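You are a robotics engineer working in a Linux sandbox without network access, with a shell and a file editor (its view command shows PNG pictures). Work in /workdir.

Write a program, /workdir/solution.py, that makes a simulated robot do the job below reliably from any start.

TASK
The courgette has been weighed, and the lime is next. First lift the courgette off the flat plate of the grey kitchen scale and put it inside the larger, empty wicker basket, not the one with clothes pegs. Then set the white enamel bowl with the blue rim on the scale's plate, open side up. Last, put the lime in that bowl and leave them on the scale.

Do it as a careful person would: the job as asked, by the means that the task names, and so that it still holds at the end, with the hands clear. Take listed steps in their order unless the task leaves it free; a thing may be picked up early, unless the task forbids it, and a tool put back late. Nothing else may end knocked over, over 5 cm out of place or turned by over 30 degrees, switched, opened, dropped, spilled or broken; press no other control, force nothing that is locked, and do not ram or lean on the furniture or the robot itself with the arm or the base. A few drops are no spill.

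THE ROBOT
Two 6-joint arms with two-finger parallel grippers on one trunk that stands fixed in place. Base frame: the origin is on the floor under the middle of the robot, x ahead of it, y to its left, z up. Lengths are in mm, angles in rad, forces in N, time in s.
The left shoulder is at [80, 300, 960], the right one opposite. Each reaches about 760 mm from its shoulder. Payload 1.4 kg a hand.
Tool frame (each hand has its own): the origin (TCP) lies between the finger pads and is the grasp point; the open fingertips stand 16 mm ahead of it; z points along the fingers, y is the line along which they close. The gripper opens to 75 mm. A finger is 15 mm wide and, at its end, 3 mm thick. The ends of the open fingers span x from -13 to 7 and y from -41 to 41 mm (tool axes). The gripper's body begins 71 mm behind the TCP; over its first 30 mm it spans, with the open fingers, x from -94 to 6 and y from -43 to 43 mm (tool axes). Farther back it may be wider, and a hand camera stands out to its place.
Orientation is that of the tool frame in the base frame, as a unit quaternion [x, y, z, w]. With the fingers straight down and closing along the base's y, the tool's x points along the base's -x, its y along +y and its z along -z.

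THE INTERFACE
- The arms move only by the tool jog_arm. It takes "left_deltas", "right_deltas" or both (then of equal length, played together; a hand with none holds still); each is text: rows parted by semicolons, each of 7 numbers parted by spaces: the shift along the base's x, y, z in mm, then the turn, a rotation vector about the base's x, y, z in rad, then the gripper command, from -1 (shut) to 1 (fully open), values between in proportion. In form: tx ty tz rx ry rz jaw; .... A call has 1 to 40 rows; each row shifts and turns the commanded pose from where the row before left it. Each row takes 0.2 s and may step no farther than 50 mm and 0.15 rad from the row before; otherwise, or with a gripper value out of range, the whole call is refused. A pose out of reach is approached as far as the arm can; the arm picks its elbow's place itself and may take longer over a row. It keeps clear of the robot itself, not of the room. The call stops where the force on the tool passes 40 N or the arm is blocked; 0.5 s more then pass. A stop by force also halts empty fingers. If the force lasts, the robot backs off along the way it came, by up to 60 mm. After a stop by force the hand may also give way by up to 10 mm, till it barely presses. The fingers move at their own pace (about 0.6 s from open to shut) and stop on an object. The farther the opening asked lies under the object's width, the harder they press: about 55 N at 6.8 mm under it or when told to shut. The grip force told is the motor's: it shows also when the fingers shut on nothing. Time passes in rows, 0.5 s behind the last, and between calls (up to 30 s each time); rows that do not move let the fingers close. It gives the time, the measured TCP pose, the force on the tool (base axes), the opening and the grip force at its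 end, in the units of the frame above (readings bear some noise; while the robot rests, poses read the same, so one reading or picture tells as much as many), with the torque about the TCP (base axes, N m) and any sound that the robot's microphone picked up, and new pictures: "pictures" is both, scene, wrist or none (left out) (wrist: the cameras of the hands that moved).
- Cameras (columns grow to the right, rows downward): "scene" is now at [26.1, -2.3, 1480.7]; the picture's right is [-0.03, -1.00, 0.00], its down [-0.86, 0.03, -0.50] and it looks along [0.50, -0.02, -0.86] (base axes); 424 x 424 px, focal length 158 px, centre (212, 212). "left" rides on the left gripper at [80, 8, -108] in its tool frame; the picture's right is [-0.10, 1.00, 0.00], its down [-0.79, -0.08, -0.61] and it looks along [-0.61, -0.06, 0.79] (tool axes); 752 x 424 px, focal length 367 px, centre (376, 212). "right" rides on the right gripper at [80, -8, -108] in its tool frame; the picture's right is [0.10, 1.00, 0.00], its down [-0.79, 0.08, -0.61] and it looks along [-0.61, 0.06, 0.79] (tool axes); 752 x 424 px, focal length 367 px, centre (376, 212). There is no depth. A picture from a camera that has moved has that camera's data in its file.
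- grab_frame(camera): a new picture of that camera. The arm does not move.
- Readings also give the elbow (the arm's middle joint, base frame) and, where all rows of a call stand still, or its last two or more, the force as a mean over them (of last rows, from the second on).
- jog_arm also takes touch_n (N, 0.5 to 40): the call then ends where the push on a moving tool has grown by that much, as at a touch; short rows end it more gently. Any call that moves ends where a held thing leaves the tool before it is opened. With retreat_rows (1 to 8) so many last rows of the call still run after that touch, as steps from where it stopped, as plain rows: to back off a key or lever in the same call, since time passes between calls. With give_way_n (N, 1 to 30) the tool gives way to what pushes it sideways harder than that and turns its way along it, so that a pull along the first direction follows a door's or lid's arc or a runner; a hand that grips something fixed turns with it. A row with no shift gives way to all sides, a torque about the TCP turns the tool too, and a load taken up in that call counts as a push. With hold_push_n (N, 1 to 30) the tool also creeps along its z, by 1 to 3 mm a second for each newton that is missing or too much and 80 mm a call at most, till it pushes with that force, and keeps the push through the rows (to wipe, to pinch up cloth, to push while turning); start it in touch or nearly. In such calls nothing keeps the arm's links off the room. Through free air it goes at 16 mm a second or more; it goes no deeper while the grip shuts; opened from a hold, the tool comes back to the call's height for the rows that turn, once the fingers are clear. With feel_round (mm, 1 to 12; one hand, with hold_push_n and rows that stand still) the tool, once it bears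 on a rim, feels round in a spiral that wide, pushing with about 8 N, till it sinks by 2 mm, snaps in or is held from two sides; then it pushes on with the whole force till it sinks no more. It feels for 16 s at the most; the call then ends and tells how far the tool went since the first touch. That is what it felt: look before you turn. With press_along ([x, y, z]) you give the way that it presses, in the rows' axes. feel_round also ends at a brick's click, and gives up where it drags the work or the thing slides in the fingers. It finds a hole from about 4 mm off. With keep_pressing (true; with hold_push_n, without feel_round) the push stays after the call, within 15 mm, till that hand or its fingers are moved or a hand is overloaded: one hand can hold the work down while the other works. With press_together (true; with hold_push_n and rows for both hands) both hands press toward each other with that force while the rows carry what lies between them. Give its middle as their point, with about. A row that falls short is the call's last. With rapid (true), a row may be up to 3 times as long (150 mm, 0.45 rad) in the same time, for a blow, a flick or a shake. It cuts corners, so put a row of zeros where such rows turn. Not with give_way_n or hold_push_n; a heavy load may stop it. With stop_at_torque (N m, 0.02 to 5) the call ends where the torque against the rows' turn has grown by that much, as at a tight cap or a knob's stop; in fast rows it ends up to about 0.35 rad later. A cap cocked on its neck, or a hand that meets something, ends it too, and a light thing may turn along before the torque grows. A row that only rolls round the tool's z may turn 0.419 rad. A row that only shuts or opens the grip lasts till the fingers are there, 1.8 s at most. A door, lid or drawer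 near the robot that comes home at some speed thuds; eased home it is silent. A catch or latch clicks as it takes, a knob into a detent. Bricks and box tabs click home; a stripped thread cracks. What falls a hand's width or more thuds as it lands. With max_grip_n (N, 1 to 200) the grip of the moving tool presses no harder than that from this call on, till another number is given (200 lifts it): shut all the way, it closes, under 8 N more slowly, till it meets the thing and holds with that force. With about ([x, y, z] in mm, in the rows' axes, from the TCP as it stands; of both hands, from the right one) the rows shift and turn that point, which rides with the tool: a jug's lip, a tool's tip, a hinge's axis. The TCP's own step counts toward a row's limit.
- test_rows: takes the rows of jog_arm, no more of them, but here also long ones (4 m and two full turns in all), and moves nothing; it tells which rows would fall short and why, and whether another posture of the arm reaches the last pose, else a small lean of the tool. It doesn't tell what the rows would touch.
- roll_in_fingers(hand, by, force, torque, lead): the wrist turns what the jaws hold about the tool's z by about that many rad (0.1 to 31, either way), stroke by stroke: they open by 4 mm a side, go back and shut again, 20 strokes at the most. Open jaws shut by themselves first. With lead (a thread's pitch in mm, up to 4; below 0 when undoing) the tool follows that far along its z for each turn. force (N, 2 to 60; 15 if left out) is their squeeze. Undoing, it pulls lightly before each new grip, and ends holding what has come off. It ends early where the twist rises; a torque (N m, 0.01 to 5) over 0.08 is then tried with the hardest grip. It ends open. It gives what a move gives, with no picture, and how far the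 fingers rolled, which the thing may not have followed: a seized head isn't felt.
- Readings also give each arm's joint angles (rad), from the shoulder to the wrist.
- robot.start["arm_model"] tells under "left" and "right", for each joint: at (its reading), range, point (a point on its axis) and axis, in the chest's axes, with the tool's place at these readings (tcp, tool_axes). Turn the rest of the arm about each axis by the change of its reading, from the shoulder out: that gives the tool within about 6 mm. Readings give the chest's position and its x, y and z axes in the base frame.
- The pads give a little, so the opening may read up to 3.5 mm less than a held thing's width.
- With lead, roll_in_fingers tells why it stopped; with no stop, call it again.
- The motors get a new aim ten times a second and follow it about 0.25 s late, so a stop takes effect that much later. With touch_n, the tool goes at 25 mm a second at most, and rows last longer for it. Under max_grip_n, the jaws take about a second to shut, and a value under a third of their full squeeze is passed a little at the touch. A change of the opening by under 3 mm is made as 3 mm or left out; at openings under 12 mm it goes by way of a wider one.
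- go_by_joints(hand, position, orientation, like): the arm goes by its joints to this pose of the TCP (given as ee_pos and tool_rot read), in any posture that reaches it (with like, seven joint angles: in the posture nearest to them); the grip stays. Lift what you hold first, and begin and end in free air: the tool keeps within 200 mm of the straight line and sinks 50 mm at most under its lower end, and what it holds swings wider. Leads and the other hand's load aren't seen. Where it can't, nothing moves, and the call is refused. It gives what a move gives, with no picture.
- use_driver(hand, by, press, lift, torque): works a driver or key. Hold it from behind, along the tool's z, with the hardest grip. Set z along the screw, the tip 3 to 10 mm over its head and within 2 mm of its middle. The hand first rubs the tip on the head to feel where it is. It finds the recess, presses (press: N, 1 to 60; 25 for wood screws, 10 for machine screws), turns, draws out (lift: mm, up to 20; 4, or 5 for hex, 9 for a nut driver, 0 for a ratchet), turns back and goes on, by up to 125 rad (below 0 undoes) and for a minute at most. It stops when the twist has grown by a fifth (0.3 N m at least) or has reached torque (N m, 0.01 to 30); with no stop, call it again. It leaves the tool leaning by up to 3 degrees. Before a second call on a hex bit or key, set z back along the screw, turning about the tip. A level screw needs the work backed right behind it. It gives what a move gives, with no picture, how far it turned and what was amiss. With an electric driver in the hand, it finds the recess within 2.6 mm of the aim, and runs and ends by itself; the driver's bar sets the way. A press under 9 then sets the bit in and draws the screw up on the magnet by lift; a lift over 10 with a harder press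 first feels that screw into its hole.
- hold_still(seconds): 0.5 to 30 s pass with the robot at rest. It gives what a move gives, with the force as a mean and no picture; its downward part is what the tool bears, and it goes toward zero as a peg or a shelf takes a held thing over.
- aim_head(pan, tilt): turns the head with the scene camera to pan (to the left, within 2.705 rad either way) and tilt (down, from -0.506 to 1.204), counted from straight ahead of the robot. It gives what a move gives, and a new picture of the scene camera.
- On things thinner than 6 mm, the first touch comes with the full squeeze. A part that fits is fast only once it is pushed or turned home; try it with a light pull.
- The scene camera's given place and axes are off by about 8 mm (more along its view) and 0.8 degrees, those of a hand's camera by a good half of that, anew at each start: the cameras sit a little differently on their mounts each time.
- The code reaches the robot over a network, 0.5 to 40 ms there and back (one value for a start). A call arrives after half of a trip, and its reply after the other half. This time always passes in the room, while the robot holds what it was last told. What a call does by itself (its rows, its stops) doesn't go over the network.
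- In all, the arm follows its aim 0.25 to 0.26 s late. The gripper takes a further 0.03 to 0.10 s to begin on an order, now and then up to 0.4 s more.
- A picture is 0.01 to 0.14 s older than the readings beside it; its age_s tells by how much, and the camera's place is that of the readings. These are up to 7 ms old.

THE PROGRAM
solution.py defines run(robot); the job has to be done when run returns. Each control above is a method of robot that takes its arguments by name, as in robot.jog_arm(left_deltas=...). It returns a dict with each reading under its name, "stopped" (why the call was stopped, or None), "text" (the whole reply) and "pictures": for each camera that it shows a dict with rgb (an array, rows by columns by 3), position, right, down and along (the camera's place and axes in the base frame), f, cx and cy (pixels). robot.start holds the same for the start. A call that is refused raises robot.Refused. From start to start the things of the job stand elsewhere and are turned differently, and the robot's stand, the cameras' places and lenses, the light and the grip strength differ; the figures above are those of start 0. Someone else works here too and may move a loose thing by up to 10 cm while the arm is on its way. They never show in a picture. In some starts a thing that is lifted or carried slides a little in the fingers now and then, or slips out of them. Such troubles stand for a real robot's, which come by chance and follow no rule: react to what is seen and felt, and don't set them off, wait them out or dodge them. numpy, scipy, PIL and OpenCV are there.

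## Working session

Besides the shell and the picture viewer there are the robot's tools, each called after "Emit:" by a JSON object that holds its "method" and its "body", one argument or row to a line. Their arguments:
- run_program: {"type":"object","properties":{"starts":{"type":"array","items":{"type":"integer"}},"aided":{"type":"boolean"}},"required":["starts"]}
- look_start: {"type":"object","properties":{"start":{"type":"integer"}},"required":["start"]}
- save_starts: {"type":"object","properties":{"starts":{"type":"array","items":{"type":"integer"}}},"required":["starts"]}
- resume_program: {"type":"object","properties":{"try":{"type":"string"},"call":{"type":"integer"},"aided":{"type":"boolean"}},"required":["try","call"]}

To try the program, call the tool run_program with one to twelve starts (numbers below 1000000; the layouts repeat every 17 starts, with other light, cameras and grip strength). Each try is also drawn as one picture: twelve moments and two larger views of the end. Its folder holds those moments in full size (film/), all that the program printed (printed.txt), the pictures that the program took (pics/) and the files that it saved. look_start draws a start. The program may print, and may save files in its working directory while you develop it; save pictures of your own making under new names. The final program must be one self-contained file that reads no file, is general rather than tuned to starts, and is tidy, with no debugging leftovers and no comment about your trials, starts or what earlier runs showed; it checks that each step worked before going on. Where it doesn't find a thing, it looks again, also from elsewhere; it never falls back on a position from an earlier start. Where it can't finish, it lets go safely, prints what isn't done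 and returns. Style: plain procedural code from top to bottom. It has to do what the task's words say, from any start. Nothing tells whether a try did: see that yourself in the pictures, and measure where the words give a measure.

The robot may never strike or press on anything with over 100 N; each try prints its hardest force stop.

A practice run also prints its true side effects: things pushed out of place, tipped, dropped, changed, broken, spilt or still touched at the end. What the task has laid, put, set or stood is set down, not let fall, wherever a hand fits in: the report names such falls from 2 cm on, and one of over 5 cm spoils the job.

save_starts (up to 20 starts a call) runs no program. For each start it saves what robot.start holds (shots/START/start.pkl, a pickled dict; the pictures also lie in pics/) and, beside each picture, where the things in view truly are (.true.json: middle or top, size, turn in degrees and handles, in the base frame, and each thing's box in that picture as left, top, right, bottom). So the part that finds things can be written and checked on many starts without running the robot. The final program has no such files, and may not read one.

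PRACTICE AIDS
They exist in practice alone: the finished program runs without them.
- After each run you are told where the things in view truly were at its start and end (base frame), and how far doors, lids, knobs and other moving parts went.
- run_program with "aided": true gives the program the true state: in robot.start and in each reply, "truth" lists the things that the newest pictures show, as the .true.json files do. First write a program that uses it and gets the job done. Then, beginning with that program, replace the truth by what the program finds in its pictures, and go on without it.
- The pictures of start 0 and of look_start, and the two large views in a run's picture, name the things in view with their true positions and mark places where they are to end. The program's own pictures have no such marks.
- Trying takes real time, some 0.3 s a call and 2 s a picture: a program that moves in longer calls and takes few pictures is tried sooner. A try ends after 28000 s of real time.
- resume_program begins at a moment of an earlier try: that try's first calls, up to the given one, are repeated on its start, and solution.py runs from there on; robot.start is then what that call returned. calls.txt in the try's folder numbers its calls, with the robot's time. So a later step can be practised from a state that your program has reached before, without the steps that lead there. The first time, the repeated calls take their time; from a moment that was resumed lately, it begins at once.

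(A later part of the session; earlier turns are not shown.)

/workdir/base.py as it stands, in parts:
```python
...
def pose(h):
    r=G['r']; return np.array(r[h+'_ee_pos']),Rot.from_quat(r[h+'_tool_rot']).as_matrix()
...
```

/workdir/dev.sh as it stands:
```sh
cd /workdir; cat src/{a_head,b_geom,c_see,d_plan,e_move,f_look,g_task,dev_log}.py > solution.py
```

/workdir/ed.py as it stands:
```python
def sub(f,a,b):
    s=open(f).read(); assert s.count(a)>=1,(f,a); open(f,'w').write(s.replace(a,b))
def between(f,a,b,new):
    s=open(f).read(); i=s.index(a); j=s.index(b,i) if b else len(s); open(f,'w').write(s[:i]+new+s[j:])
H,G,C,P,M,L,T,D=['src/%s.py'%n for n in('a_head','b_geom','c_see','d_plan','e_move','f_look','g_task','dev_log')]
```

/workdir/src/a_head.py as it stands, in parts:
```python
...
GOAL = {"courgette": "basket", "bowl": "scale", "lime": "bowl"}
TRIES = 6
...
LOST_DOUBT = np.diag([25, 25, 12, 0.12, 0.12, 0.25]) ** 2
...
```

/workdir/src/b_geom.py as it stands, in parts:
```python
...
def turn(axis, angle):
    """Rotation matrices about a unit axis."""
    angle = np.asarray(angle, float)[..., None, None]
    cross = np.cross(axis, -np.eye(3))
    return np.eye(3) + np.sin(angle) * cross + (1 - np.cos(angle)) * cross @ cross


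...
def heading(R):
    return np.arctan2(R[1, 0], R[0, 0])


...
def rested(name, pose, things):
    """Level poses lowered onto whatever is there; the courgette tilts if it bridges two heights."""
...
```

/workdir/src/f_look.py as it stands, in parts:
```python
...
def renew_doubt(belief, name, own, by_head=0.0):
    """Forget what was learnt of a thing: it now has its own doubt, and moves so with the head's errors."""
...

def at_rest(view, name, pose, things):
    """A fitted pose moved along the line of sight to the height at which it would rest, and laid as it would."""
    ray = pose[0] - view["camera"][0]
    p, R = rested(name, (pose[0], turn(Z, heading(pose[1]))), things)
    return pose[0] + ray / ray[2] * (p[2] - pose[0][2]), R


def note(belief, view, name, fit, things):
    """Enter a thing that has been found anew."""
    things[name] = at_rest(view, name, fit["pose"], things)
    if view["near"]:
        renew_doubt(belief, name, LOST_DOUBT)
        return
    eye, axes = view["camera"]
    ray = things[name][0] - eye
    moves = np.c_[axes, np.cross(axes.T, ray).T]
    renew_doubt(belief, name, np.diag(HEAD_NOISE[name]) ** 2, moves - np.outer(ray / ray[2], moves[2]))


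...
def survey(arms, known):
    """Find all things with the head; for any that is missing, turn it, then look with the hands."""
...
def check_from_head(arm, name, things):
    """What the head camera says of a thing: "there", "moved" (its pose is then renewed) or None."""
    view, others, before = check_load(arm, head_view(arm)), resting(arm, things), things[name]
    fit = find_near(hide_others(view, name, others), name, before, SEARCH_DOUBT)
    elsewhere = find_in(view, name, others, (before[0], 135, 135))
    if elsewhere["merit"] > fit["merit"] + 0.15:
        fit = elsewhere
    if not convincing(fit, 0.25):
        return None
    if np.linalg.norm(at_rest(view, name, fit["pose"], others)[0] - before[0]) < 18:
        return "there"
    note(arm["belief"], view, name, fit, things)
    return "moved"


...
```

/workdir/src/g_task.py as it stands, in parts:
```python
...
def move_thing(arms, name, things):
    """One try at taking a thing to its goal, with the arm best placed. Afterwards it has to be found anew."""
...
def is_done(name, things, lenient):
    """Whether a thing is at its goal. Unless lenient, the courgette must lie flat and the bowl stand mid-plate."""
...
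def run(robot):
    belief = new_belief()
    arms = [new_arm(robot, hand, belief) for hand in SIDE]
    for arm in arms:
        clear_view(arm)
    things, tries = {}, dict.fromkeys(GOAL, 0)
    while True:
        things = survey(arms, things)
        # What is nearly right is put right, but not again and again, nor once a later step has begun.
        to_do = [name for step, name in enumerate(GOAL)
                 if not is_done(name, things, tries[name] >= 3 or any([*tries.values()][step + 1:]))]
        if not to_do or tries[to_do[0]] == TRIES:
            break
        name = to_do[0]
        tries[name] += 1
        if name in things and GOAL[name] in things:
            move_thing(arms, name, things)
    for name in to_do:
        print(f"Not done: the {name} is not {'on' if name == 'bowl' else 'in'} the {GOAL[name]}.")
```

```bash
cd /workdir && cat src/b_geom.py src/c_see.py
```

```text
# ---------------------------------------------------------------- geometry

def turn(axis, angle):
    """Rotation matrices about a unit axis."""
    angle = np.asarray(angle, float)[..., None, None]
    cross = np.cross(axis, -np.eye(3))
    return np.eye(3) + np.sin(angle) * cross + (1 - np.cos(angle)) * cross @ cross


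def apply(R, vector):
    return np.einsum("...ij,...j->...i", R, vector)


def placed(pose, points):
    """Points given in the frame of a pose, in the outer frame."""
    return pose[0][..., None, :] + points @ np.swapaxes(pose[1], -1, -2)


def compose(outer, inner):
    return outer[0] + apply(outer[1], inner[0]), outer[1] @ inner[1]


def inverse(pose):
    back = np.swapaxes(pose[1], -1, -2)
    return -apply(back, pose[0]), back


def subset(pose, index):
    return pose[0][index], pose[1][index]


def heading(R):
    return np.arctan2(R[1, 0], R[0, 0])


def combinations(*values):
    return [grid.ravel() for grid in np.meshgrid(*values, indexing="ij")]


def unit(vectors):
    return vectors / (np.linalg.norm(vectors, axis=-1, keepdims=True) + 1e-9)


def ramp(value, low, high):
    return np.clip((value - low) / (high - low), 0, 1)


def angle_between(R, other):
    return np.arccos(np.clip((R * other).sum((-1, -2)) / 2 - 0.5, -1, 1))


def nudged(pose, step):
    """A pose shifted by the first three numbers of a step, and turned by the last three."""
    return pose[0] + step[..., :3], Rotation.from_rotvec(step[..., 3:]).as_matrix() @ pose[1]


def step_between(pose, other):
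    turned = Rotation.from_matrix(other[1] @ np.swapaxes(pose[1], -1, -2)).as_rotvec()
    return np.concatenate([other[0] - pose[0], turned], -1)


def arm_base(arm):
    return np.array([60.0, 300.0 * SIDE[arm["hand"]], 960.0])


def bias(arm):
    """How far the joints are believed to stand from their readings."""
    return arm["belief"][arm["hand"]]


def arm_points(arm, q):
    """Shoulder, elbow, wrist pitch joint and wrist yaw joint at joint angles q."""
    upper = np.pi / 2 - q[..., 1]
    fore = upper + ELBOW_CRANK - q[..., 2]
    last = np.pi / 2 - q[..., 1:4].sum(-1)
    slopes = np.stack([0 * upper, upper, fore, last], -1)[..., None]
    outward = turn(Z, q[..., 0])[..., None, :, 0]
    links = np.array([[20.0], [UPPER_ARM], [FOREARM], [WRIST]])
    return arm_base(arm) + np.cumsum(links * (np.cos(slopes) * outward + np.sin(slopes) * Z), -2)


def tool_at(arm, q):
    R = (turn(Z, q[..., 0]) @ turn(Y, q[..., 1:4].sum(-1) - np.pi) @ turn(X, q[..., 4])
         @ turn(Z, q[..., 5]) @ FINGERS_DOWN)
    return arm_points(arm, q)[..., 3, :] + R @ TOOL, R


def joints_for(arm, pose):
    """Joint angles for tool poses, and by how many mm those stay inside the arm's limits."""
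    p, R = pose
    wrist = p - R @ TOOL - arm_base(arm)
    swing = np.arctan2(wrist[..., 1], wrist[..., 0])
    R = turn(Z, -swing) @ R
    yaw = np.arcsin(np.clip(R[..., 1, 2], -1, 1))
    pitch = np.arctan2(-R[..., 0, 2], -R[..., 2, 2])
    R = turn(Y, -pitch) @ R
    roll = np.arctan2(-R[..., 0, 1], -R[..., 0, 0])
    out = np.hypot(wrist[..., 0], wrist[..., 1]) - 20 + WRIST * np.sin(pitch)
    up = wrist[..., 2] + WRIST * np.cos(pitch)
    span = np.hypot(out, up)
    bend = np.arccos(np.clip((span**2 - UPPER_ARM**2 - FOREARM**2) / (2 * UPPER_ARM * FOREARM), -1, 1))
    shoulder = np.arctan2(out, up) - np.arctan2(FOREARM * np.sin(bend), UPPER_ARM + FOREARM * np.cos(bend))
    elbow = bend + ELBOW_CRANK
    q = np.stack([swing, shoulder, elbow, pitch + np.pi - shoulder - elbow, yaw, roll], -1)
    read = q - bias(arm)
    stretch_room = (UPPER_ARM + FOREARM) * (1 - np.cos(np.maximum(read[..., 2] - ELBOW_CRANK, 0) / 2))
    return q, np.minimum(stretch_room, 300 * (JOINT_HIGH[3:] - abs(read[..., 3:])).min(-1))


def hand_balls(opening):
    fingers = [(x, side * (opening / 2 + r), z, r) for x, z, r in FINGER for side in (-1, 1)]
    return np.array(fingers + PALM + MOTOR + CAMERA, float)


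def thing_balls(name):
    """A thing that gets carried, as balls in its own frame."""
    if name == "lime":
        return np.array([(-6, 0, 0, 23), (6, 0, 0, 23)], float)
    if name == "courgette":
        return np.array([(x, 0, 0, 22) for x in range(-82, 60, 20)] + [(78, 0, 0, 15), (98, 0, 0, 7)], float)
    return np.array([(r * np.cos(a), r * np.sin(a), z, 3) for a in rad(np.arange(0, 360, 20))
                     for r, z in ((BOWL_FOOT, -32.5), (BOWL_RIM, 32.5))])


def outside_rectangle(points, half_x, half_y, corner):
    """Signed distance in plan from a rectangle with round corners."""
    u, v = abs(points[..., 0]) - half_x + corner, abs(points[..., 1]) - half_y + corner
    return np.hypot(np.maximum(u, 0), np.maximum(v, 0)) + np.minimum(np.maximum(u, v), 0) - corner


def distance_to(name, pose, points):
    """How far points lie from a thing; of a basket or bowl, from its wall."""
    local = (points - pose[0]) @ pose[1]
    x, y, z = np.moveaxis(local, -1, 0)
    if name == "scale":
        side, top = outside_rectangle(local, 110, 85, 15), z - 9
        return np.hypot(np.maximum(side, 0), np.maximum(top, 0)) + np.minimum(np.maximum(side, top), 0)
    if name == "basket":
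        level = np.clip(z, -40, 33)
        side = outside_rectangle(local, 108 + 0.12 * level, 79 + 0.1 * level, 28)
        return np.hypot(side, np.maximum(z - 33, 0)) - 7
    if name == "bowl":
        out, up, flare = np.hypot(x, y) - BOWL_FOOT, z + 33, BOWL_RIM - BOWL_FOOT
        along = np.clip((out * flare + up * 66) / (flare**2 + 66**2), 0, 1)
        return np.hypot(out - along * flare, up - along * 66) - 3
    behind, ahead = (-6, 6) if name == "lime" else (-82, 82)
    return np.sqrt((x - np.clip(x, behind, ahead))**2 + y**2 + z**2) - 23


def gaps(pose, balls, things, ground=WORKTOP):
    """For each ball at each pose, the room left to the things and to the ground."""
    points = placed(pose, balls[:, :3])
    room = points[..., 2] - ground
    for name, where in things.items():
        room = np.minimum(room, distance_to(name, where, points))
    return room - balls[:, 3]


def without(things, *names):
    return {name: pose for name, pose in things.items() if name not in names}


def lies_over(points, name, pose, margin=0):
    """Whether points lie, in plan, over the scale or over the floor of the basket or bowl."""
    local = (points - pose[0]) @ pose[1]
    shape = {"scale": (110, 85, 20), "basket": (100, 70, 20), "bowl": [BOWL_RIM - 15] * 3}[name]
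    return outside_rectangle(local, *shape) < margin


def support(name, points, things):
    """Height of what a thing would bear on at these places."""
    height = np.full(points.shape[:-1], WORKTOP)
    for carrier in {"courgette": ("scale", "basket"), "bowl": ("scale",), "lime": FLOOR}.get(name, ()):
        if carrier in things:
            pose = things[carrier]
            if (name, carrier) == ("courgette", "basket"):
                height[lies_over(points, carrier, pose, 24)] = pose[0][2] + HALF_HEIGHT[carrier]
            height[lies_over(points, carrier, pose)] = pose[0][2] - HALF_HEIGHT[carrier] + FLOOR[carrier]
    return height


def rested(name, pose, things):
    """Level poses lowered onto whatever is there; the courgette tilts if it bridges two heights."""
    p, R = pose
    if name != "courgette":
        return p * [1, 1, 0] + (support(name, p, things) + HALF_HEIGHT[name])[..., None] * Z, R
    behind, ahead = combinations(*[np.arange(75, 0, -20)] * 2)
    low, high = [support(name, placed(pose, np.outer(along, X)), things) for along in (-behind, ahead)]
    slopes = (high - low) / (behind + ahead)
    heights = low + slopes * behind
    slope = np.take_along_axis(slopes, heights.argmax(-1)[..., None], -1)[..., 0]
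    return p * [1, 1, 0] + (heights.max(-1) + HALF_HEIGHT[name])[..., None] * Z, R @ turn(Y, -np.arctan(slope))


# ---------------------------------------------------------------- fitting outlines to pictures

def colour_maps(rgb):
    """How green, wicker-coloured, blue and light each pixel is, with the colour cast taken out."""
    image = cv2.GaussianBlur(rgb.astype(np.float32), (0, 0), 0.6) + 1
    top = image.max(-1)
    grey = image[(np.ptp(image, axis=-1) <= 0.35 * top) & (top > 25) & (top < 240)]
    if len(grey):
        image /= np.median(grey / grey.mean(1, keepdims=True), 0)
    r, g, b = np.moveaxis(image, -1, 0)
    bright = cv2.dilate(np.maximum(r, g), cv2.getStructuringElement(cv2.MORPH_ELLIPSE, (5, 5))) + 10
    green = ramp(np.minimum(g - 0.65 * r - 0.35 * b, g - b) / bright, 0.04, 0.3)
    wicker = ramp(np.minimum(r - b, 2 * (g - b)) / bright, 0.1, 0.42) * (1 - green)
    blue = ramp((b - np.maximum(r, g)) / (b + 10), 0.02, 0.3)
    light = np.log(image.min(-1) * (1 - 0.8 * wicker) + 12) / 0.6
    return {"green": green, "wicker": wicker, "blue": blue, "light": light}


def view_of(picture, near):
    """A picture made ready for fitting; `near` for that of a hand."""
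    view = {key: picture[key] for key in ("f", "cx", "cy")} | colour_maps(picture["rgb"])
    camera = np.array(picture["position"]), np.array([picture["right"], picture["down"], picture["along"]]).T
    return view | {"near": near, "camera": camera, "hidden": np.zeros(picture["rgb"].shape[:2], np.uint8)}


def project(view, points):
    """Columns, rows and depths of points in a picture."""
    x, y, depth = np.moveaxis((points - view["camera"][0]) @ view["camera"][1], -1, 0)
    zoom = view["f"] / np.maximum(depth, 10)
    return view["cx"] - 0.5 + x * zoom, view["cy"] - 0.5 + y * zoom, depth


def hide(view, pose, balls, margin):
    """The view with what a convex group of balls covers marked as unknown."""
    corners = (balls[:, None, :3] + (balls[:, None, 3:] + margin) * SPOKES).reshape(-1, 3)
    column, row, depth = project(view, placed(pose, corners))
    hidden = view["hidden"].copy()
    if (depth > 10).any():
        cv2.fillConvexPoly(hidden, cv2.convexHull(np.c_[column, row][depth > 10].astype(np.int32)), 1)
    return view | {"hidden": hidden}


def hide_others(view, name, things):
    """Hide the things that may cover this one, or be taken for a part of it."""
    for other in {"scale": ("bowl", "courgette"), "courgette": ("lime",), "lime": ("courgette",)}.get(name, ()):
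        if other in things:
            view = hide(view, things[other], thing_balls(other), 4)
    if name in BODY and "basket" in things:
        top, foot = [np.c_[ring(*edge["basket"])[0], np.zeros(48)] for edge in (TOP_EDGE, FOOT_EDGE)]
        whole, mouth = [hide(view, things["basket"], edge, 0)["hidden"]
                        for edge in (np.vstack([top, foot]), top * [0.88, 0.84, 1, 1])]
        view = view | {"hidden": view["hidden"] | (whole > mouth)}
    return view


def ring(half_x, half_y, corner, z, count=48):
    """Evenly spaced points round a level rectangle with round corners, and its direction there."""
    angles = rad(np.arange(0.5, 361))
    arcs = np.c_[np.cos(angles), np.sin(angles)]
    line = np.sign(arcs) * [half_x - corner, half_y - corner] + corner * arcs
    run = np.r_[0, np.cumsum(np.linalg.norm(np.diff(line, axis=0), axis=1))]
    x, y, angle = [np.interp(np.arange(count) / count * run[-1], run, part) for part in (*line.T, angles)]
    return np.c_[x, y, np.full(count, z)], np.c_[-np.sin(angle), np.cos(angle), np.zeros(count)]


def round_outline(name, eye):
    """The sides and the two ends of a row of balls, seen from the eye."""
    balls, cap = np.array(BODY[name]), np.arange(-75, 76, 25)
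    index = np.r_[np.tile(np.arange(len(balls)), 2), np.repeat([0, -1], len(cap))]
    angle = rad(np.r_[np.repeat([90, -90], len(balls)), cap + 180, cap])[:, None]
    centres, radius = balls[index, :1] * X, balls[index, 1:]
    back = unit(eye - centres)
    side = unit(np.cross(back, X))
    sine = np.minimum(radius / np.linalg.norm(eye - centres, axis=-1, keepdims=True), 0.9)
    outward = np.sqrt(1 - sine**2) * (np.cos(angle) * np.cross(side, back) + np.sin(angle) * side) + sine * back
    return centres + radius * outward, outward


def walled_outline(name, eye):
    """The top edge, or the foot where the outer wall faces the eye."""
    points, along = ring(*TOP_EDGE[name])
    if name in FOOT_EDGE:
        foot, foot_along = ring(*FOOT_EDGE[name])
        facing = ((eye - points) * np.cross(along, points - foot)).sum(-1, keepdims=True) > 0
        points, along = np.where(facing, foot, points), np.where(facing, foot_along, along)
    return points, unit(np.cross(along, eye - points))


def rim_outline(eye):
    """The bowl's blue line. Seen edge-on, its far part is of no use and is put at the eye."""
    points, along = ring(*BLUE_LINE)
    ray = eye - points
    useful = (ray[..., 2:] > 18) | ((ray * np.cross(along, Z)).sum(-1, keepdims=True) > 0)
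    return np.where(useful, points, eye), useful * unit(np.cross(along, ray))


def outline(view, name, pose):
    """Points on a thing's outline as the camera would see it, and the way out of it at each."""
    eye = placed(inverse(pose), view["camera"][0][None])
    if name == "bowl" and view["near"]:
        points, outward = rim_outline(eye)
    else:
        points, outward = round_outline(name, eye) if name in BODY else walled_outline(name, eye)
    return placed(pose, points), outward @ np.swapaxes(pose[1], -1, -2)


def edges(view, name, points, outward, offsets, blur):
    """How well the picture shows the thing's edge at these offsets from points; nan where unknown.

    The filter uses up 2 * blur offsets at either end.
    """
    colour = "blue" if name == "bowl" and view["near"] else COLOUR[name]
    column, row, depth = project(view, points[..., None, :] + offsets[:, None] * outward[..., None, :])
    where = [np.float32(part).reshape(len(points), -1) for part in (np.where(depth > 10, column, -9), row)]
    image = np.where(view["hidden"], np.float32("nan"), view[colour])
    profile = cv2.remap(image, *where, cv2.INTER_LINEAR, borderValue=np.nan).reshape(row.shape)
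    steps = np.arange(-2 * blur, 2 * blur + 1) / blur
    kernel = (1 - steps**2 if colour == "blue" else -steps) * np.exp(-steps**2 / 2)
    kernel -= kernel.mean()
    return sliding_window_view(profile, len(kernel), -1) @ (kernel / kernel[kernel > 0].sum())


def refine(view, name, pose, expected, doubt):
    """Pull a pose onto the edges in a picture, held toward the expected one within the doubt.

    Gives a fit: the pose; the share of the outline that agrees with the picture; as its merit,
    that share less half of the share that is in view and does not agree; and how firmly the
    edges hold the pose, and how they still pull on it.
    """
    pace, coarse = (0.5, 1.0) if view["near"] else (1.2, 1.5)
    spring = np.linalg.inv(doubt)
    for reach in (16, 12, 9, 7, 6, 5, 5):
        points, outward = outline(view, name, pose)
        half = int(reach * coarse / pace)
        strength = edges(view, name, points, outward, pace * np.arange(-half - 6, half + 7), 3)
        in_view, strength = np.isfinite(strength[:, half]), np.nan_to_num(strength)
        best = (strength / (1 + np.linspace(-1, 1, 2 * half + 1)**2)).argmax(-1)
        weight = in_view * ramp(strength[np.arange(len(best)), best], 0.15, 0.5) / (1 + (2 * best / half - 2)**4)
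        slopes = np.c_[outward, np.cross(points - pose[0], outward)]
        weighted = slopes.T * weight / (2.5 * coarse)**2
        firmness, pull = weighted @ slopes, weighted @ (best - half) * pace
        step = np.linalg.solve(firmness + spring, pull + spring @ step_between(pose, expected))
        pose = nudged(pose, step)
    return {"pose": pose, "agrees": weight.mean(), "merit": 1.5 * weight.mean() - 0.5 * in_view.mean(),
            "firmness": firmness, "pull": pull - firmness @ step}


def best_guesses(view, name, guesses, apart):
    """Score all guesses roughly, and give the best few that differ."""
    scores, chosen = [], []
    for part in np.array_split(np.arange(len(guesses[0])), 1 + len(guesses[0]) // 500):
        points, outward = outline(view, name, subset(guesses, part))
        strength = edges(view, name, points[:, ::2], outward[:, ::2], 4.0 * np.arange(-4, 5), 1)
        liking = ramp(np.nan_to_num(strength) * [0.7, 0.9, 1, 0.9, 0.7], 0.1, 0.7).max(-1)
        scores.append(np.maximum(liking, 0.25 * np.isnan(strength[..., 2])).mean(-1))
    scores = np.concatenate(scores)
    while len(chosen) < 8 and scores.max() >= 0:
        p, R = subset(guesses, scores.argmax())
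        scores[(np.linalg.norm(guesses[0] - p, axis=1) < apart) & (guesses[1][..., 0] @ R[:, 0] > 0.8)] = -1
        chosen.append((p, R))
    return chosen


def find_in(view, name, things, area):
    """The best fit of a thing that rests somewhere in an area."""
    middle, half_x, half_y = area
    x, y, yaw = combinations(np.arange(-half_x, half_x + 1, 15), np.arange(-half_y, half_y + 1, 15), YAWS[name])
    guesses = rested(name, (np.c_[x + middle[0], y + middle[1], 0 * x], turn(Z, yaw)), things)
    view, doubt = hide_others(view, name, things), SEARCH_DOUBT + LOST_DOUBT * view["near"]
    fits = [refine(view, name, guess, guess, doubt) for guess in best_guesses(view, name, guesses, 20)]
    return max(fits, key=lambda fit: fit["merit"])


def find_near(view, name, pose, doubt):
    """The best fit of a thing that is expected at a pose, within a doubt."""
    guesses = nudged(pose, np.random.default_rng(0).multivariate_normal(np.zeros(6), doubt, 400))
    fits = [refine(view, name, guess, pose, doubt) for guess in [pose, *best_guesses(view, name, guesses, 8)]]
    astray = [step_between(pose, fit["pose"]) for fit in fits]
    return fits[np.argmax([fit["merit"] - 0.006 * step @ np.linalg.solve(doubt, step)
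                           for fit, step in zip(fits, astray)])]


def convincing(fit, share):
    """Whether that share of the outline agrees, and most of what is in view."""
    return fit["agrees"] > share and fit["merit"] > 0.6 * fit["agrees"]
```

```bash
cd /workdir && cat src/d_plan.py src/e_move.py src/dev_log.py
```

```text
# ---------------------------------------------------------------- planning

def shortfall(value, least, enough):
    """A cost that is 0 from `enough` on, 20 at `least` and infinite below it."""
    return np.where(value < least, np.inf, 20 * (np.maximum(enough - value, 0) / (enough - least))**2)


def backed_off(pose, distance):
    return pose[0] - np.asarray(distance)[..., None] * pose[1][..., 2], pose[1]


def reachable(arm, pose, cost):
    """The candidates that the arm can take, with the cost of coming near its limits added."""
    cost = cost + shortfall(joints_for(arm, pose)[1], 7, 22)
    index = np.flatnonzero(np.isfinite(cost))
    return subset(pose, index), cost[index], index


def grasp_candidates(arm, name, things):
    """Tool poses round a thing, their costs, and the thing's pose once the fingers have shut."""
    middle, axes = things[name]
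    if name == "courgette":
        lean, slant, roll, skew, along = combinations(
            rad(np.arange(-42, 43, 3)), rad(np.arange(-55, 56, 5)), rad([90, -90]),
            rad([-14, -7, 0, 7, 14]), [-30, -18, -6, 6, 18])
        shut = turn(Z, skew) @ axes
        R = shut @ turn(X, lean) @ turn(Y, slant) @ turn(Z, roll + np.pi / 2) @ FINGERS_DOWN
        p = middle + along[:, None] * axes[:, 0]
        cost = (lean / rad(10))**2 + (slant / rad(25))**2 + (skew / rad(6))**2 + ((along + 7) / 7)**2
        return (p, R), cost, (p - along[:, None] * shut[..., 0], shut)
    if name == "bowl":
        around, slant, roll, lean = combinations(
            rad(np.arange(0, 360, 10)), rad(np.arange(-55, 56, 5)), rad([90, -90]), BOWL_LEAN + rad([0, 5, 10]))
        R = turn(Z, around) @ turn(Y, lean) @ turn(X, slant) @ turn(Z, roll) @ FINGERS_DOWN
        p = middle + turn(Z, around) @ [BOWL_RIM - 6.5, 0, HALF_HEIGHT[name] - 20]
        low_lens = np.maximum(85 - (R @ LENS)[:, 2], 0)
        cost = (slant / rad(18))**2 + ((lean - BOWL_LEAN) / rad(3.5))**2 + (low_lens / 15)**2
        R_wall = turn(Z, around) @ turn(Y, BOWL_LEAN) @ turn(X, slant) @ turn(Z, roll) @ FINGERS_DOWN
        return (p, R), cost, compose((p, R), compose(inverse((p, R_wall)), things[name]))
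    R, tilt = pointing_at(arm, middle, np.arange(-110, 111, 10))
    p = np.tile(middle, (len(R), 1)) + 2 * R[..., 0]
    cost = (R[:, 2, 1] / 0.15)**2 + (tilt / rad(25))**2 + 8 * (R[..., 1] @ axes[:, 0])**2
    return (p, R), cost, (p - 2 * R[..., 0], np.broadcast_to(axes, R.shape))


def pointing_at(arm, target, rolls):
    """Tool orientations that lean from the shoulder's side toward a target, and their tilts."""
    toward = target - arm_base(arm)
    bearing, tilt, roll = combinations(
        np.arctan2(toward[1], toward[0]) + rad(np.arange(-60, 61, 10)), rad(np.arange(0, 66, 3)), rad(rolls))
    return turn(Z, bearing) @ turn(Y, -tilt) @ turn(Z, roll) @ FINGERS_DOWN, tilt


def grasps(arm, name, things):
    """All good grasps of a thing: tool poses, costs and the thing's poses in the tool frame."""
    pose, cost, shut = grasp_candidates(arm, name, things)
    ground = things[name][0][2] - HALF_HEIGHT[name]
    if name != "bowl":
        # The lower fingertip may come down to the ground, and has to get past the thing's middle.
        tips = gaps(pose, hand_balls(58)[:4], {}, ground).min(-1)
        rise = np.maximum(-tips, 0) / -pose[1][:, 2, 2]
        pose = backed_off(pose, rise)
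        cost = cost + shortfall(16 - rise, 3, 14)
    pose, cost, index = reachable(arm, pose, cost)
    balls = hand_balls(OPENING[name])
    for distance in (0, 25, 50, LOOK_FAR):
        on_way = backed_off(pose, distance)
        around = gaps(on_way, balls, without(things, name))
        penalty = (shortfall(joints_for(arm, on_way)[1], 2, 8)
                   + shortfall(around[:, TIPS:].min(-1), 3, 18)
                   + shortfall(gaps(on_way, balls[:TIPS], without(things, name, "scale"), 0).min(-1), 2, 14)
                   + shortfall(gaps(on_way, balls, {name: things[name]}, 0).min(-1), 4, 12))
        cost = cost + penalty / 2
    good = np.argsort(cost)[:np.isfinite(cost).sum()]
    pose = subset(pose, good)
    return pose, cost[good], compose(inverse(pose), subset(shut, index[good]))


def place_candidates(arm, name, in_hand, things, spot):
    """Tool poses that set a held thing down, and their costs: at its goal, or at a given spot."""
    if name == "courgette":
        # It is longer than the basket's floor, so it goes in across the corners. It may go
        # in with one end low, and then swivels flat between the pads.
        middle, axes = things["basket"]
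        across = np.add.outer([-37, -30, -23, 23, 30, 37], [0, 180]).ravel()
        floor = WORKTOP + FLOOR["basket"]
        if spot is not None:
            (middle, axes), across, floor = spot, [0], spot[0][2] - HALF_HEIGHT[name]
        yaw, spin, dip, high = combinations(
            rad(across), rad(np.arange(-180, 180, 6)), rad([*range(-24, 25, 6), -36, 36, -48, 48]), [0, 8, 15])
        flat = turn(Z, heading(axes) + yaw)
        R = flat @ turn(Y, dip) @ turn(X, spin) @ in_hand[1].T
        tcp = inverse(in_hand)[0]
        p = (middle * [1, 1, 0] + (floor + HALF_HEIGHT[name] + high)[:, None] * Z
             + apply(flat @ turn(X, spin), tcp))
        cost = ((dip / rad(9))**2 + (high / 5)**2 + (R[:, 2, 1] / 0.25)**2
                + (abs(np.sin(yaw)) - 0.5)**2 * 300 * (spot is None))
        return (p, R), np.where(R[:, 2, 2] < -0.3, cost, np.inf)
    if name == "bowl":
        middle = placed(things["scale"], PLATE[None])[0] + HALF_HEIGHT[name] * Z if spot is None else spot[0]
        yaw, tip, tip_way, near = combinations(
            rad(np.arange(0, 360, 6)), rad([0, 4, 8, 12]), rad(np.arange(0, 360, 45)), [0, 8, 16])
        toward = (arm_base(arm) - middle) * [1, 1, 0]
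        centre = middle + np.outer(near, toward / np.linalg.norm(toward)) + np.outer(BOWL_FOOT * np.sin(tip), Z)
        bowl = centre, turn(Z, tip_way) @ turn(X, tip) @ turn(Z, yaw - tip_way)
        return compose(bowl, inverse(in_hand)), (tip / rad(2.5))**2 + (near / 6)**2
    in_bowl = things["bowl"][0] + (FLOOR["bowl"] + HALF_HEIGHT[name] - HALF_HEIGHT["bowl"]) * Z
    middle = in_bowl if spot is None else spot[0]
    R, tilt = pointing_at(arm, middle, [-60, -40, -20, 0, 20, 40, 60])
    index, near, high = combinations(np.arange(len(R)), [-20, -10, 0, 10, 20], [0, 7, 14])
    toward = (arm_base(arm) - middle) * [1, 1, 0]
    p = middle + np.outer(near, toward / np.linalg.norm(toward)) + np.outer(high, Z) - R[index] @ in_hand[0]
    return (p, R[index]), (R[index, 2, 1] / 0.25)**2 + (tilt[index] / rad(30))**2 + (near / 14)**2 + (high / 5)**2


def best_place(arm, name, in_hand, things, start, inertia, spot=None):
    """The cheapest tool pose for setting a held thing down, as (cost, pose).

    Each radian that the hand has to turn from its orientation `start` costs `inertia`.
    """
    pose, cost, _ = reachable(arm, *place_candidates(arm, name, in_hand, things, spot))
    cost = cost + inertia * angle_between(pose[1], start)
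    cheap = np.argsort(cost)[:2500]
    pose, cost = subset(pose, cheap), cost[cheap]
    balls, others = hand_balls(RELEASE[name]), without(things, name)
    for above in (0, 25):
        lifted = pose[0] + above * Z, pose[1]
        cost = cost + (shortfall(gaps(lifted, balls[TIPS:], others).min(-1), 0, 16)
                       + shortfall(gaps(lifted, balls[:TIPS], others).min(-1), -2, 6)) / (1 + above / 25)
    if not np.isfinite(cost).any():
        return np.inf, None
    return cost.min(), subset(pose, cost.argmin())


def best_plan(arm, name, things, spot=None):
    """The grasp that is cheapest together with the setting down: (cost, tool pose, thing in hand)."""
    pose, cost, in_hand = grasps(arm, name, things)
    best, tried = (np.inf, None, None), set()
    for i in range(len(cost)):
        held = subset(in_hand, i)
        kind = {"lime": 0,
                "bowl": tuple(np.round(held[1][:, 2] * 20)),
                "courgette": tuple(np.round([*held[1][:, 0] * 20, held[0] @ held[1][:, 0] / 12]))}[name]
        if cost[i] >= best[0] or len(tried) == 25:
            break
        if kind not in tried:
            tried.add(kind)
            total = cost[i] + best_place(arm, name, held, things, pose[1][i], 3, spot)[0]
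            if total < best[0]:
                best = total, subset(pose, i), held
    return best


def follow(arm, name, grasp, before, things):
    """Keep the grasp if the thing was found about where it was thought to be, else plan anew."""
    shift = things[name][0] - before[0]
    pose, cost, _ = grasps(arm, name, things)
    if len(cost) and np.linalg.norm(shift) < 30:
        change = np.linalg.norm(pose[0] - grasp[0] - shift, axis=1) / 10 + angle_between(pose[1], grasp[1]) / rad(4)
        best = np.argmin(change + cost / 4)
        if change[best] < 5:
            return subset(pose, best)
    return best_plan(arm, name, things)[1]


# ---------------------------------------------------------------- moving

def new_arm(robot, hand, belief):
    """The state of an arm.

    sent: the joint readings it was last sent to. held: None, or (name, pose in the tool frame).
    """
    arm = {"robot": robot, "hand": hand, "belief": belief, "reading": robot.start, "opening": WIDEST, "held": None}
    arm["sent"] = joints_read(arm)
    return arm


def joints_read(arm):
    reading, hand = arm["reading"], arm["hand"]
    pose = np.array(reading[hand + "_ee_pos"]), Rotation.from_quat(reading[hand + "_tool_rot"]).as_matrix()
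    return joints_for(arm, pose)[0]


def joints_now(arm):
    return joints_read(arm) + bias(arm)


def aim_of(arm):
    return arm["sent"] + bias(arm)


def tool_pose(arm):
    return tool_at(arm, joints_now(arm))


def as_read(arm, pose):
    """What the robot would read with its tool truly at a pose."""
    return tool_at(arm, joints_for(arm, pose)[0] - bias(arm))


def opening_now(arm):
    return arm["reading"][arm["hand"] + "_opening"]


def holds(arm, name):
    low, high = HELD_WIDTH[name]
    return arm["opening"] == 0 and low < opening_now(arm) < high


def sag(arm):
    """How far the tool reads under its aim; it falls when the hand bears on something."""
    return tool_at(arm, aim_of(arm))[0][2] - tool_pose(arm)[0][2]


def lever_of(arm, point):
    return np.linalg.norm((point - arm_base(arm))[:2]) - 20


def send_rows(arm, deltas, **options):
    jaw = 2 * arm["opening"] / WIDEST - 1
    rows = [" ".join(f"{value:.5f}" for value in (*delta, jaw)) for delta in deltas]
    for first in range(0, len(rows), 40):
        options[arm["hand"] + "_deltas"] = ";".join(rows[first:first + 40])
        try:
            arm["reading"] = arm["robot"].jog_arm(**options)
            cut_short = arm["reading"]["stopped"] or "out of reach" in arm["reading"]["text"]
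        except arm["robot"].Refused:
            cut_short = True
        if cut_short:
            arm["sent"] = joints_read(arm)
            return False
    return True


def jog(arm, corners, step=35.0):
    """Go through the given joint angles in rows of at most `step` mm. False if it was cut short."""
    corners = np.vstack([arm["sent"], np.clip(corners - bias(arm), JOINT_LOW, JOINT_HIGH)])
    fine = np.linspace(corners[:-1], corners[1:], 20, axis=1).reshape(-1, 6)
    p, R = tool_at(arm, fine)
    rows = np.maximum(np.linalg.norm(np.diff(p, axis=0), axis=1) / step,
                      angle_between(R[1:], R[:-1]) / min(step / 220, 0.13))
    rows = np.r_[0, np.cumsum(rows + 1e-9)]
    pace = np.ones(int(np.ceil(rows[-1])) + 1)
    pace[[0, -1]] = 0.5
    marks = np.r_[0, np.cumsum(pace)] * rows[-1] / pace.sum()
    path = np.stack([np.interp(marks, rows, joint) for joint in fine.T], -1)
    arm["sent"] = path[-1]
    return send_rows(arm, step_between(tool_at(arm, path[:-1]), tool_at(arm, path[1:])))


def set_fingers(arm, opening, **options):
    arm["opening"] = opening
    send_rows(arm, np.zeros((3, 6)), **options)


def trim(arm):
    """By how much the soft joints rest short of their aim."""
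    return np.clip(arm["sent"] - joints_read(arm), -0.05, 0.05)


def settle(arm, q, tolerance):
    """Shift the aim until the tool reads where it should, within a tolerance along each axis."""
    for _ in range(3):
        if np.linalg.norm((tool_pose(arm)[0] - tool_at(arm, q)[0]) / tolerance) < 1:
            break
        if not jog(arm, [q + trim(arm)], 10):
            break


def slide(arm, pose, step=12.0):
    """Move the tool straight to a pose nearby."""
    line = np.linspace(tool_pose(arm)[0], pose[0], 5)[1:]
    return jog(arm, joints_for(arm, (line, np.tile(pose[1], (4, 1, 1))))[0] + trim(arm), step)


def lift(arm, height, step=10.0):
    """Raise (or lower) the hand by the shoulder alone."""
    return jog(arm, [aim_of(arm) + RAISE * height / lever_of(arm, tool_pose(arm)[0])], step)


def travel(arm, goal, things, stay_over=False):
    """Go to the goal's joint angles, raised on the way just enough to clear everything.

    Gives the joint angles at the end, or None if it was cut short.
    """
    balls, droop = hand_balls(max(opening_now(arm), arm["opening"])), 0
    if arm["held"]:
        name, in_hand = arm["held"]
        load = thing_balls(name)
        balls = np.vstack([balls, np.c_[placed(in_hand, load[:, :3]), load[:, 3]]])
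        things = without(things, name)
        if name == "courgette":
            things["basket"] = things["basket"][0] + HANG * Z, things["basket"][1]
        droop = np.clip(sag(arm), 10, 25) / lever_of(arm, tool_pose(arm)[0])
    start = joints_now(arm)
    length = np.linalg.norm(tool_at(arm, goal)[0] - tool_at(arm, start)[0]) + 150 * abs(goal - start).max()
    path = np.linspace(start, goal, 2 + int(length / 20))
    levels = np.arange(0, 0.6, 0.015)
    tight = gaps(tool_at(arm, path[:, None] + levels[:, None] * RAISE), balls, things).min(-1) < HEADROOM
    corners = path + maximum_filter1d((tight * (levels + levels[1])).max(-1), 5)[:, None] * RAISE
    if not stay_over:
        corners = np.vstack([corners, goal])
    return corners[-1] if jog(arm, corners + droop * RAISE, 25 if arm["held"] else 40) else None


def park(arm, things):
    goal = PARKED * [SIDE[arm["hand"]], 1, 1, 1, 1, 1]
    for _ in range(3):
        if travel(arm, goal, things) is not None:
            break
        lift(arm, 40)
    else:
        return
    # An absolute move at the end, so that the aim kept here is the robot's own again.
    p, R = tool_at(arm, goal - bias(arm))
    try:
        arm["reading"] = arm["robot"].go_by_joints(hand=arm["hand"], position=p.tolist(),
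                                                   orientation=Rotation.from_matrix(R).as_quat().tolist())
        arm["sent"] = goal - bias(arm)
    except arm["robot"].Refused:
        pass


def clear_view(arm):
    """Bring a hand up from where it starts, in front of the worktop, and swing it aside."""
    p, R = tool_pose(arm)
    if p[2] < WORKTOP + 68:
        back = p + 30 * unit((arm_base(arm) - p) * [1, 1, 0])
        jog(arm, [joints_for(arm, (point, R))[0] for point in (back, np.r_[back[:2], WORKTOP + 80])])
    jog(arm, [aim_of(arm) + 0.25 * RAISE])
    park(arm, {})


# ---------------------------------------------------------------- DEV
import copy, pickle, traceback, sys
np.set_printoptions(precision=0,suppress=True,linewidth=170)
NAMES={'courgette':'courgette','mending basket':'basket','enamel bowl':'bowl','lime':'lime','kitchen scale':'scale'}
LOG=[]; TXT=[]; TRUE={}; CUR={'name':None,'pic':None}
def say(*a): TXT.append(' '.join(str(x) for x in a))
def note_truth(r):
    for x in r.get('truth',[]):
        if x['name'] in NAMES: TRUE[NAMES[x['name']]]=x
def iv(v): return '['+' '.join('%d'%round(x) for x in v)+']'
def tstr(*ns): return ' '.join('%s%s y%d t%d'%(n[:2],iv(TRUE[n]['centre']),TRUE[n]['yaw'],TRUE[n]['tilt']) for n in ns if n in TRUE)
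def err(n,p): return n[:2]+(iv(p[0]-TRUE[n]['centre']) if n in TRUE else iv(p[0]))
def wrap(fn,pre=None,post=None):
    f=globals()[fn]
    def g(*a,**k):
        if pre: pre(*a,**k)
        r=f(*a,**k)
        if post: post(r,*a,**k)
        return r
    globals()[fn]=g
def callers(k=2):
    f=sys._getframe(2); n=[]
    while f and len(n)<k:
        if f.f_code.co_name not in('g','jog','send_rows','<lambda>'): n.append(f.f_code.co_name)
        f=f.f_back
    return '<'.join(n)
def _sent(ok,arm,deltas,**k):
    r=arm['reading']; note_truth(r); p,R=tool_pose(arm); h=arm['hand']
    say('%5.1f'%r['time'],h[0],callers(),len(deltas),iv(p),'lag',iv(p-tool_at(arm,aim_of(arm))[0]),'op',r[h+'_opening'],'%.0f'%r[h+'_gripper_force'],tstr(CUR['name']),'' if ok else 'STOP '+str(r['stopped'])[:70])
wrap('send_rows',post=_sent)
def _mv(arms,name,things): CUR['name']=name; say('=== move',name)
wrap('move_thing',pre=_mv)
wrap('survey',post=lambda r,*a:(say('SURVEY',*[err(n,r[n]) for n in r]),say('    true',tstr(*TRUE))))
def desc(R): return 'tilt %2.0f lean %3.0f slant %3.0f'%(np.degrees(np.arccos(-R[2,2])),np.degrees(np.arcsin(R[2,1])),np.degrees(np.arctan2(-R[2,0],-R[2,2])))
wrap('best_plan',post=lambda r,arm,name,*a:say('  plan',arm['hand'],name,'%.1f'%r[0],*((iv(r[1][0]),desc(r[1][1])) if r[1] else ())))
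wrap('follow',post=lambda r,*a:say('  follow',*((iv(r[0]),desc(r[1])) if r else (None,))))
wrap('lower',pre=lambda arm,name,t,*a:say('  lower to',iv(t[0]),desc(t[1]),'thing at',iv(compose(t,arm['held'][1])[0]),'held err',err(name,compose(tool_pose(arm),arm['held'][1]))),post=lambda r,arm,name,*a:say('  lowered %.0f'%r,'held err',err(name,compose(tool_pose(arm),arm['held'][1])),tstr(name,GOAL[name])))
def _fit(kind):
    def post(r,view,name,*a):
        who=callers(1)
        if who!='check_grip' and (kind!='any' or (who=='find_missing' and r['merit']<LEAST_MERIT[name]+.1)): say('   ',kind,'hand' if view['near'] else 'head',err(name,r['pose']),'y%.0f t%.0f agr %.2f mer %.2f'%(np.degrees(heading(r['pose'][1])),np.degrees(np.arccos(min(1,r['pose'][1][2,2]))),r['agrees'],r['merit']))
        CUR['fit']=r
        LOG[-1]['fits'].append(dict(kind=kind,who=who,name=name,fit=r,hidden=np.packbits(view['hidden']),camera=view['camera'],args=copy.deepcopy(a)))
    return post
wrap('find_near',post=_fit('near')); wrap('find_in',post=_fit('any'))
wrap('check_from_head',post=lambda r,arm,name,things:r=='there' or say('    head says',r,err(name,things[name])))
wrap('check_from_hand',post=lambda r,arm,name,things:say('    hand',r,'bias',iv(10*np.degrees(bias(arm))),*[err(n,things[n]) for n in resting(arm,things)]))
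wrap('renew_doubt',pre=lambda b,name,*a:callers(1)=='learn' and say('    SURPRISE',name))
def _grip0(arm,view): CUR['held']=arm['held'][1]
def _grip(r,arm,view):
    n,h=arm['held']; p=compose(tool_pose(arm),h)
    say('    grip',err(n,p),'y%.0f'%np.degrees(heading(p[1])),'t%.0f dip%.0f'%(np.degrees(np.arccos(min(1,p[1][2,2]))),np.degrees(np.arcsin(p[1][2,0]))),'in hand',iv(h[0]),'was',iv(CUR['held'][0]),'turned %.0f'%np.degrees(angle_between(h[1],CUR['held'][1])),'mer',*['%.2f'%f['fit']['merit'] for f in LOG[-1]['fits']],tstr(n))
wrap('check_grip',pre=_grip0,post=_grip); wrap('check_swivel',pre=_grip0,post=_grip); wrap('look_into_basket',post=lambda r,arms,t:say('    LOOKED',err('courgette',t['courgette']) if 'courgette' in t else None,'agr %.2f mer %.2f'%(CUR['fit']['agrees'],CUR['fit']['merit']),tstr('courgette')))
def _view(r,arm,*a):
    LOG.append(dict(kind='close' if r['near'] else 'head',who=callers(1),pic=CUR['pic'],true=dict(TRUE),fits=[],arm=copy.deepcopy({k:v for k,v in arm.items() if k not in('robot','reading')}),reading={k:v for k,v in arm['reading'].items() if k not in('pictures','text','truth')}))
wrap('view_of',pre=lambda pic,*a:CUR.update(pic=pic)); wrap('head_view',post=_view); wrap('hand_view',post=_view)
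class Spy:
    def __init__(s,r): s.r=r
    def __getattr__(s,n):
        f=getattr(s.r,n)
        if n not in('aim_head','grab_frame'): return f
        def g(**k):
            r=f(**k); note_truth(r); return r
        return g
_run=run
def run(robot):
    note_truth(robot.start)
    try: _run(Spy(robot))
    except Exception: say(traceback.format_exc()); print('CRASH',traceback.format_exc()[-400:])
    open('log.txt','w').write('\n'.join(TXT)+'\n'); pickle.dump(LOG,open('log.pkl','wb'))
```

```bash
cd /workdir && ls runs | tail -8 && cut -c1-190 runs/019*/log.txt | head -70
```

```text
017_start2010
017_start2011
017_start2012
018_start2005
018_start2008
019_start2005
020_start2005
020_start2008
 77.9 l clear_view<run 4 [140 585 1161] lag [1 -1 -1] op 75.0 0  
 79.2 l travel<park 4 [152 624 1089] lag [1 -1 0] op 75.0 0  
 81.3 r clear_view<run 4 [140 -592 1170] lag [1 -1 -1] op 74.5 0  
 82.6 r travel<park 4 [151 -625 1092] lag [1 0 3] op 74.5 0  
 95.2 r travel<go_over 24 [559 -320 1128] lag [-1 1 2] op 74.5 0  
    near hand sc[-7 -6 -10] y1 t2 agr 0.50 mer 0.49
    near hand ba[-3 6 1] y92 t1 agr 0.46 mer 0.44
    hand True bias [-4 -3 0 13 10 -23] ba[-7 4 0] bo[3 6 0] sc[-5 1 0] co[-8 -2 4] li[0 5 0]
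101.0 r travel<park 23 [151 -625 1090] lag [0 0 1] op 74.5 0  
    LOOKED co[-8 4 5] agr 0.50 mer 0.49 co[685 -262 1000] y67 t140
SURVEY ba[-7 4 0] bo[3 6 0] sc[-5 1 0] co[-8 4 5] li[0 5 0]
    true co[685 -262 1000] y67 t140 ba[633 -338 965] y92 t0 bo[597 398 961] y40 t0 li[569 199 948] y-1 t0 sc[590 19 934] y-90 t0
=== move courgette
  plan left courgette inf
  plan right courgette 50.8 [670 -267 1006] tilt 55 lean -22 slant  52
106.6 r travel<go_over 16 [557 -291 1119] lag [0 1 4] op 74.5 0 co[685 -262 1000] y67 t140 
    near head ba[-12 7 3] y91 t0 agr 0.50 mer 0.40
    near hand sc[-5 1 0] y-0 t0 agr 0.00 mer 0.00
    near hand ba[-7 -4 2] y92 t1 agr 0.50 mer 0.45
    hand True bias [-3 -2 2 10 12 -24] ba[-7 1 0] bo[3 5 0] sc[-5 0 0] co[-8 4 5] li[0 4 0]
  plan right courgette 53.3 [670 -267 1006] tilt 55 lean -22 slant  52
114.6 r travel<line_up 25 [623 -305 1052] lag [-1 2 3] op 74.5 0 co[685 -262 1000] y67 t140 
    near head co[-7 -4 6] y65 t34 agr 0.55 mer 0.49
    near hand sc[-2 -1 3] y-0 t1 agr 0.38 mer 0.16
    near hand co[14 34 16] y63 t34 agr 0.72 mer 0.66
    hand True bias [-4 -2 3 11 12 -23] ba[-7 0 0] bo[3 4 0] sc[-5 -1 0] co[11 27 11] li[0 3 0]
  plan right courgette 40.9 [702 -222 1021] tilt 60 lean -22 slant  57
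  follow [702 -222 1021] tilt 60 lean -22 slant  57
119.5 r travel<line_up 4 [646 -253 1052] lag [1 -1 -7] op 74.5 0 co[685 -262 1000] y67 t140 
    near head co[-8 -6 8] y65 t34 agr 0.33 mer 0.28
    head says moved co[-3 -8 4]
    near hand sc[-3 0 5] y-0 t0 agr 0.35 mer 0.24
    near hand co[-2 7 6] y63 t34 agr 0.51 mer 0.47
    hand True bias [-8 -2 4 11 14 -16] ba[-7 0 0] bo[3 4 0] sc[-5 -1 0] co[-5 -3 4] li[-1 3 0]
  plan right courgette 50.7 [673 -274 1005] tilt 55 lean -22 slant  52
  follow [673 -274 1005] tilt 55 lean -22 slant  52
123.8 r travel<line_up 4 [623 -313 1051] lag [-2 0 3] op 74.5 0 co[685 -262 1000] y67 t140 
    near head co[-5 -6 3] y64 t34 agr 0.57 mer 0.50
    near hand sc[-3 -2 -1] y-0 t1 agr 0.37 mer 0.13
    near hand co[5 17 14] y64 t33 agr 0.70 mer 0.64
    hand True bias [-10 -1 4 10 15 -16] ba[-6 0 0] bo[4 5 0] sc[-4 0 0] co[-2 -1 4] li[0 4 0]
  follow [676 -271 1006] tilt 55 lean -22 slant  52
127.3 r slide<line_up 5 [646 -295 1029] lag [-4 -2 3] op 74.5 0 co[685 -262 1000] y67 t140 
128.3 r settle<line_up 2 [651 -292 1030] lag [-2 -1 3] op 74.5 0 co[685 -262 1000] y67 t140 
    near head co[-3 -6 4] y66 t34 agr 0.47 mer 0.42
    head says moved co[145 -1 -52]
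    near hand sc[-3 8 24] y0 t0 agr 0.07 mer -0.12
    near hand co[123 4 -65] y147 t2 agr 0.09 mer -0.13
    hand False bias [-10 -1 4 10 15 -16] ba[-6 0 0] bo[4 5 0] sc[-4 0 0] co[145 -1 -52] li[0 4 0]
  plan right courgette inf
  follow None
134.8 r travel<park 21 [152 -627 1090] lag [2 -2 1] op 74.5 0 co[685 -262 1000] y67 t140 
    any head ba[-15 7 9] y91 t0 agr 0.67 mer 0.51
145.5 r travel<go_over 24 [561 -324 1129] lag [-1 -1 3] op 74.5 0 co[685 -262 1000] y67 t140 
    near hand sc[-8 -4 -5] y-0 t0 agr 0.49 mer 0.48
    near hand ba[-5 2 -1] y92 t0 agr 0.47 mer 0.44
    hand True bias [-10 -2 3 9 15 -19] ba[-6 1 0] bo[3 3 0] sc[-5 -1 0] co[-7 -4 4] li[0 2 0]
151.4 r travel<park 24 [151 -626 1088] lag [1 0 -1] op 74.5 0 co[685 -262 1000] y67 t140 
    LOOKED co[-6 1 4] agr 0.52 mer 0.51 co[685 -262 1000] y67 t140
SURVEY ba[-6 1 0] bo[3 3 0] sc[-5 -1 0] co[-6 1 4] li[0 2 0]
    true co[685 -262 1000] y67 t140 ba[633 -338 965] y92 t0 bo[597 398 961] y40 t0 li[569 199 948] y-1 t0 sc[590 19 934] y-90 t0
=== move courgette
  plan left courgette inf
  plan right courgette 53.0 [671 -270 1006] tilt 55 lean -22 slant  52
157.0 r travel<go_over 16 [555 -297 1118] lag [-3 -2 4] op 74.5 0 co[685 -262 1000] y67 t140 
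    near head ba[-10 5 2] y91 t0 agr 0.50 mer 0.39
    near hand sc[-5 -1 0] y-0 t0 agr 0.00 mer 0.00
    near hand ba[-7 -7 0] y92 t1 agr 0.54 mer 0.49
    hand True bias [-10 -3 4 8 18 -19] ba[-6 -1 0] bo[2 2 0] sc[-5 -2 0] co[-6 1 4] li[0 1 0]
  plan right courgette 55.4 [671 -270 1006] tilt 51 lean -22 slant  47
```

```bash
cd /workdir && cp -r src src_v4 && python - <<'E'
from ed import *
between(L,'def at_rest','def note','''def at_rest(view, name, pose, things):
    """A fitted pose, laid as it would rest and moved along the line of sight to that height, if it is near."""
    ray = pose[0] - view["camera"][0]
    p, R = rested(name, (pose[0], turn(Z, heading(pose[1]))), things)
    rise = p[2] - pose[0][2]
    return (pose[0] + ray / ray[2] * rise, R) if abs(rise) < 30 else pose


''')
sub(L,'''        renew_doubt(belief, name, LOST_DOUBT)
        return
''','''        renew_doubt(belief, name, LOST_DOUBT / 4)
        return
''')
sub(L,'''    if np.linalg.norm(at_rest(view, name, fit["pose"], others)[0] - before[0]) < 18:
''','''    if min(np.linalg.norm(p - before[0]) for p, _ in (fit["pose"], at_rest(view, name, fit["pose"], others))) < 18:
''')
between(T,'    things, tries = {}',None,'''    things, tries, let_be = {}, dict.fromkeys(GOAL, 0), set()
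    while True:
        things = survey(arms, things)
        to_do = [name for name in GOAL if not is_done(name, things, name in let_be)]
        if not to_do or tries[to_do[0]] == TRIES:
            break
        name = to_do[0]
        tries[name] += 1
        if name in things and GOAL[name] in things:
            move_thing(arms, name, things)
        # What is nearly right is put right, but not again and again, nor once a later step has begun.
        let_be |= {each for each in GOAL if tries[each] >= 3 or each not in to_do}
    for name, goal in GOAL.items():
        if not is_done(name, things, name == "bowl"):
            print(f"Not done: the {name} is not {'on' if name == 'bowl' else 'in'} the {goal}.")
''')
E
bash dev.sh; python -c "import solution"
```

```text
(no output)
```

Emit:
{"method": "resume_program", "body": {
  "try": "017_start2005",
  "call": 42,
  "aided": true
}}

```text
start 2005: the program ran to its end; ended at 365 s after 155 calls; force stops 0; side effects: none; picture: runs/021_start2005/film.png
truly, at the start (base frame, mm): courgette middle [600.0, 19.0, 966.0], turned -90.0 degrees; mending basket middle [613.0, -306.0, 965.0], turned 104.0 degrees; enamel bowl middle [597.0, 398.0, 961.0], turned 40.0 degrees; kitchen scale pan top [608.0, 19.0, 943.0], turned -90.0 degrees; lime middle [569.0, 199.0, 948.0], turned -1.0 degrees; kitchen scale middle [590.0, 19.0, 934.0], turned -90.0 degrees; card laundry ticket middle [760.0, 310.0, 925.0], turned -90.0 degrees; cells drawer middle [767.0, 295.0, 772.0], slid to 0.0 (shut 0.0, open 460.0); pegs drawer middle [767.0, -360.0, 772.0], slid to 0.2 (shut 0.0, open 460.0); laundry pod middle [784.0, -170.0, 933.0], turned -76.0 degrees; card laundry ticket middle [820.0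, 310.0, 925.0], turned -95.0 degrees
truly, at the end (base frame, mm): courgette middle [654.0, -350.0, 960.0], turned 74.0 degrees; mending basket middle [628.0, -350.0, 965.0], turned 89.0 degrees; enamel bowl middle [615.0, 20.0, 979.0], turned 29.0 degrees; kitchen scale pan top [608.0, 19.0, 943.0], turned -90.0 degrees; lime middle [645.0, 20.0, 970.0], turned -19.0 degrees
truly, parts that move: cells drawer slides from 0 (shut) to 460 (open) mm: 0 at the start, 0 to 0 on the way, 0 at the end; pegs drawer slides from 0 (shut) to 460 (open) mm: 0.2 at the start, 0.2 to 0.2 on the way, 0.2 at the end; peg leg ck turns from 0 (shut) to 17 (open) degrees: -0 at the start, -0 to -0 on the way, -0 at the end; kitchen scale tare button slides from 0 (shut) to 2 (open) mm: -0 at the start, -0 to -0 on the way, -0 at the end; peg leg cl turns from 0 (shut) to 17 (open) degrees: -0 at the start, -0 to -0 on the way, -0 at the end; peg leg cn turns from 0 (shut) to 17 (open) degrees: -0 at the start, -0 to -0 on the way, -0 at the end; peg leg cj turns from 0 (shut) to 17 (open) degrees: -0 at the start, -0 to -0 on the way, -0 at the end; peg leg cm turns from 0 (shut) to 17 (open) degrees: -0 at the start, -0 to -0 on the way, -0 at the end
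```

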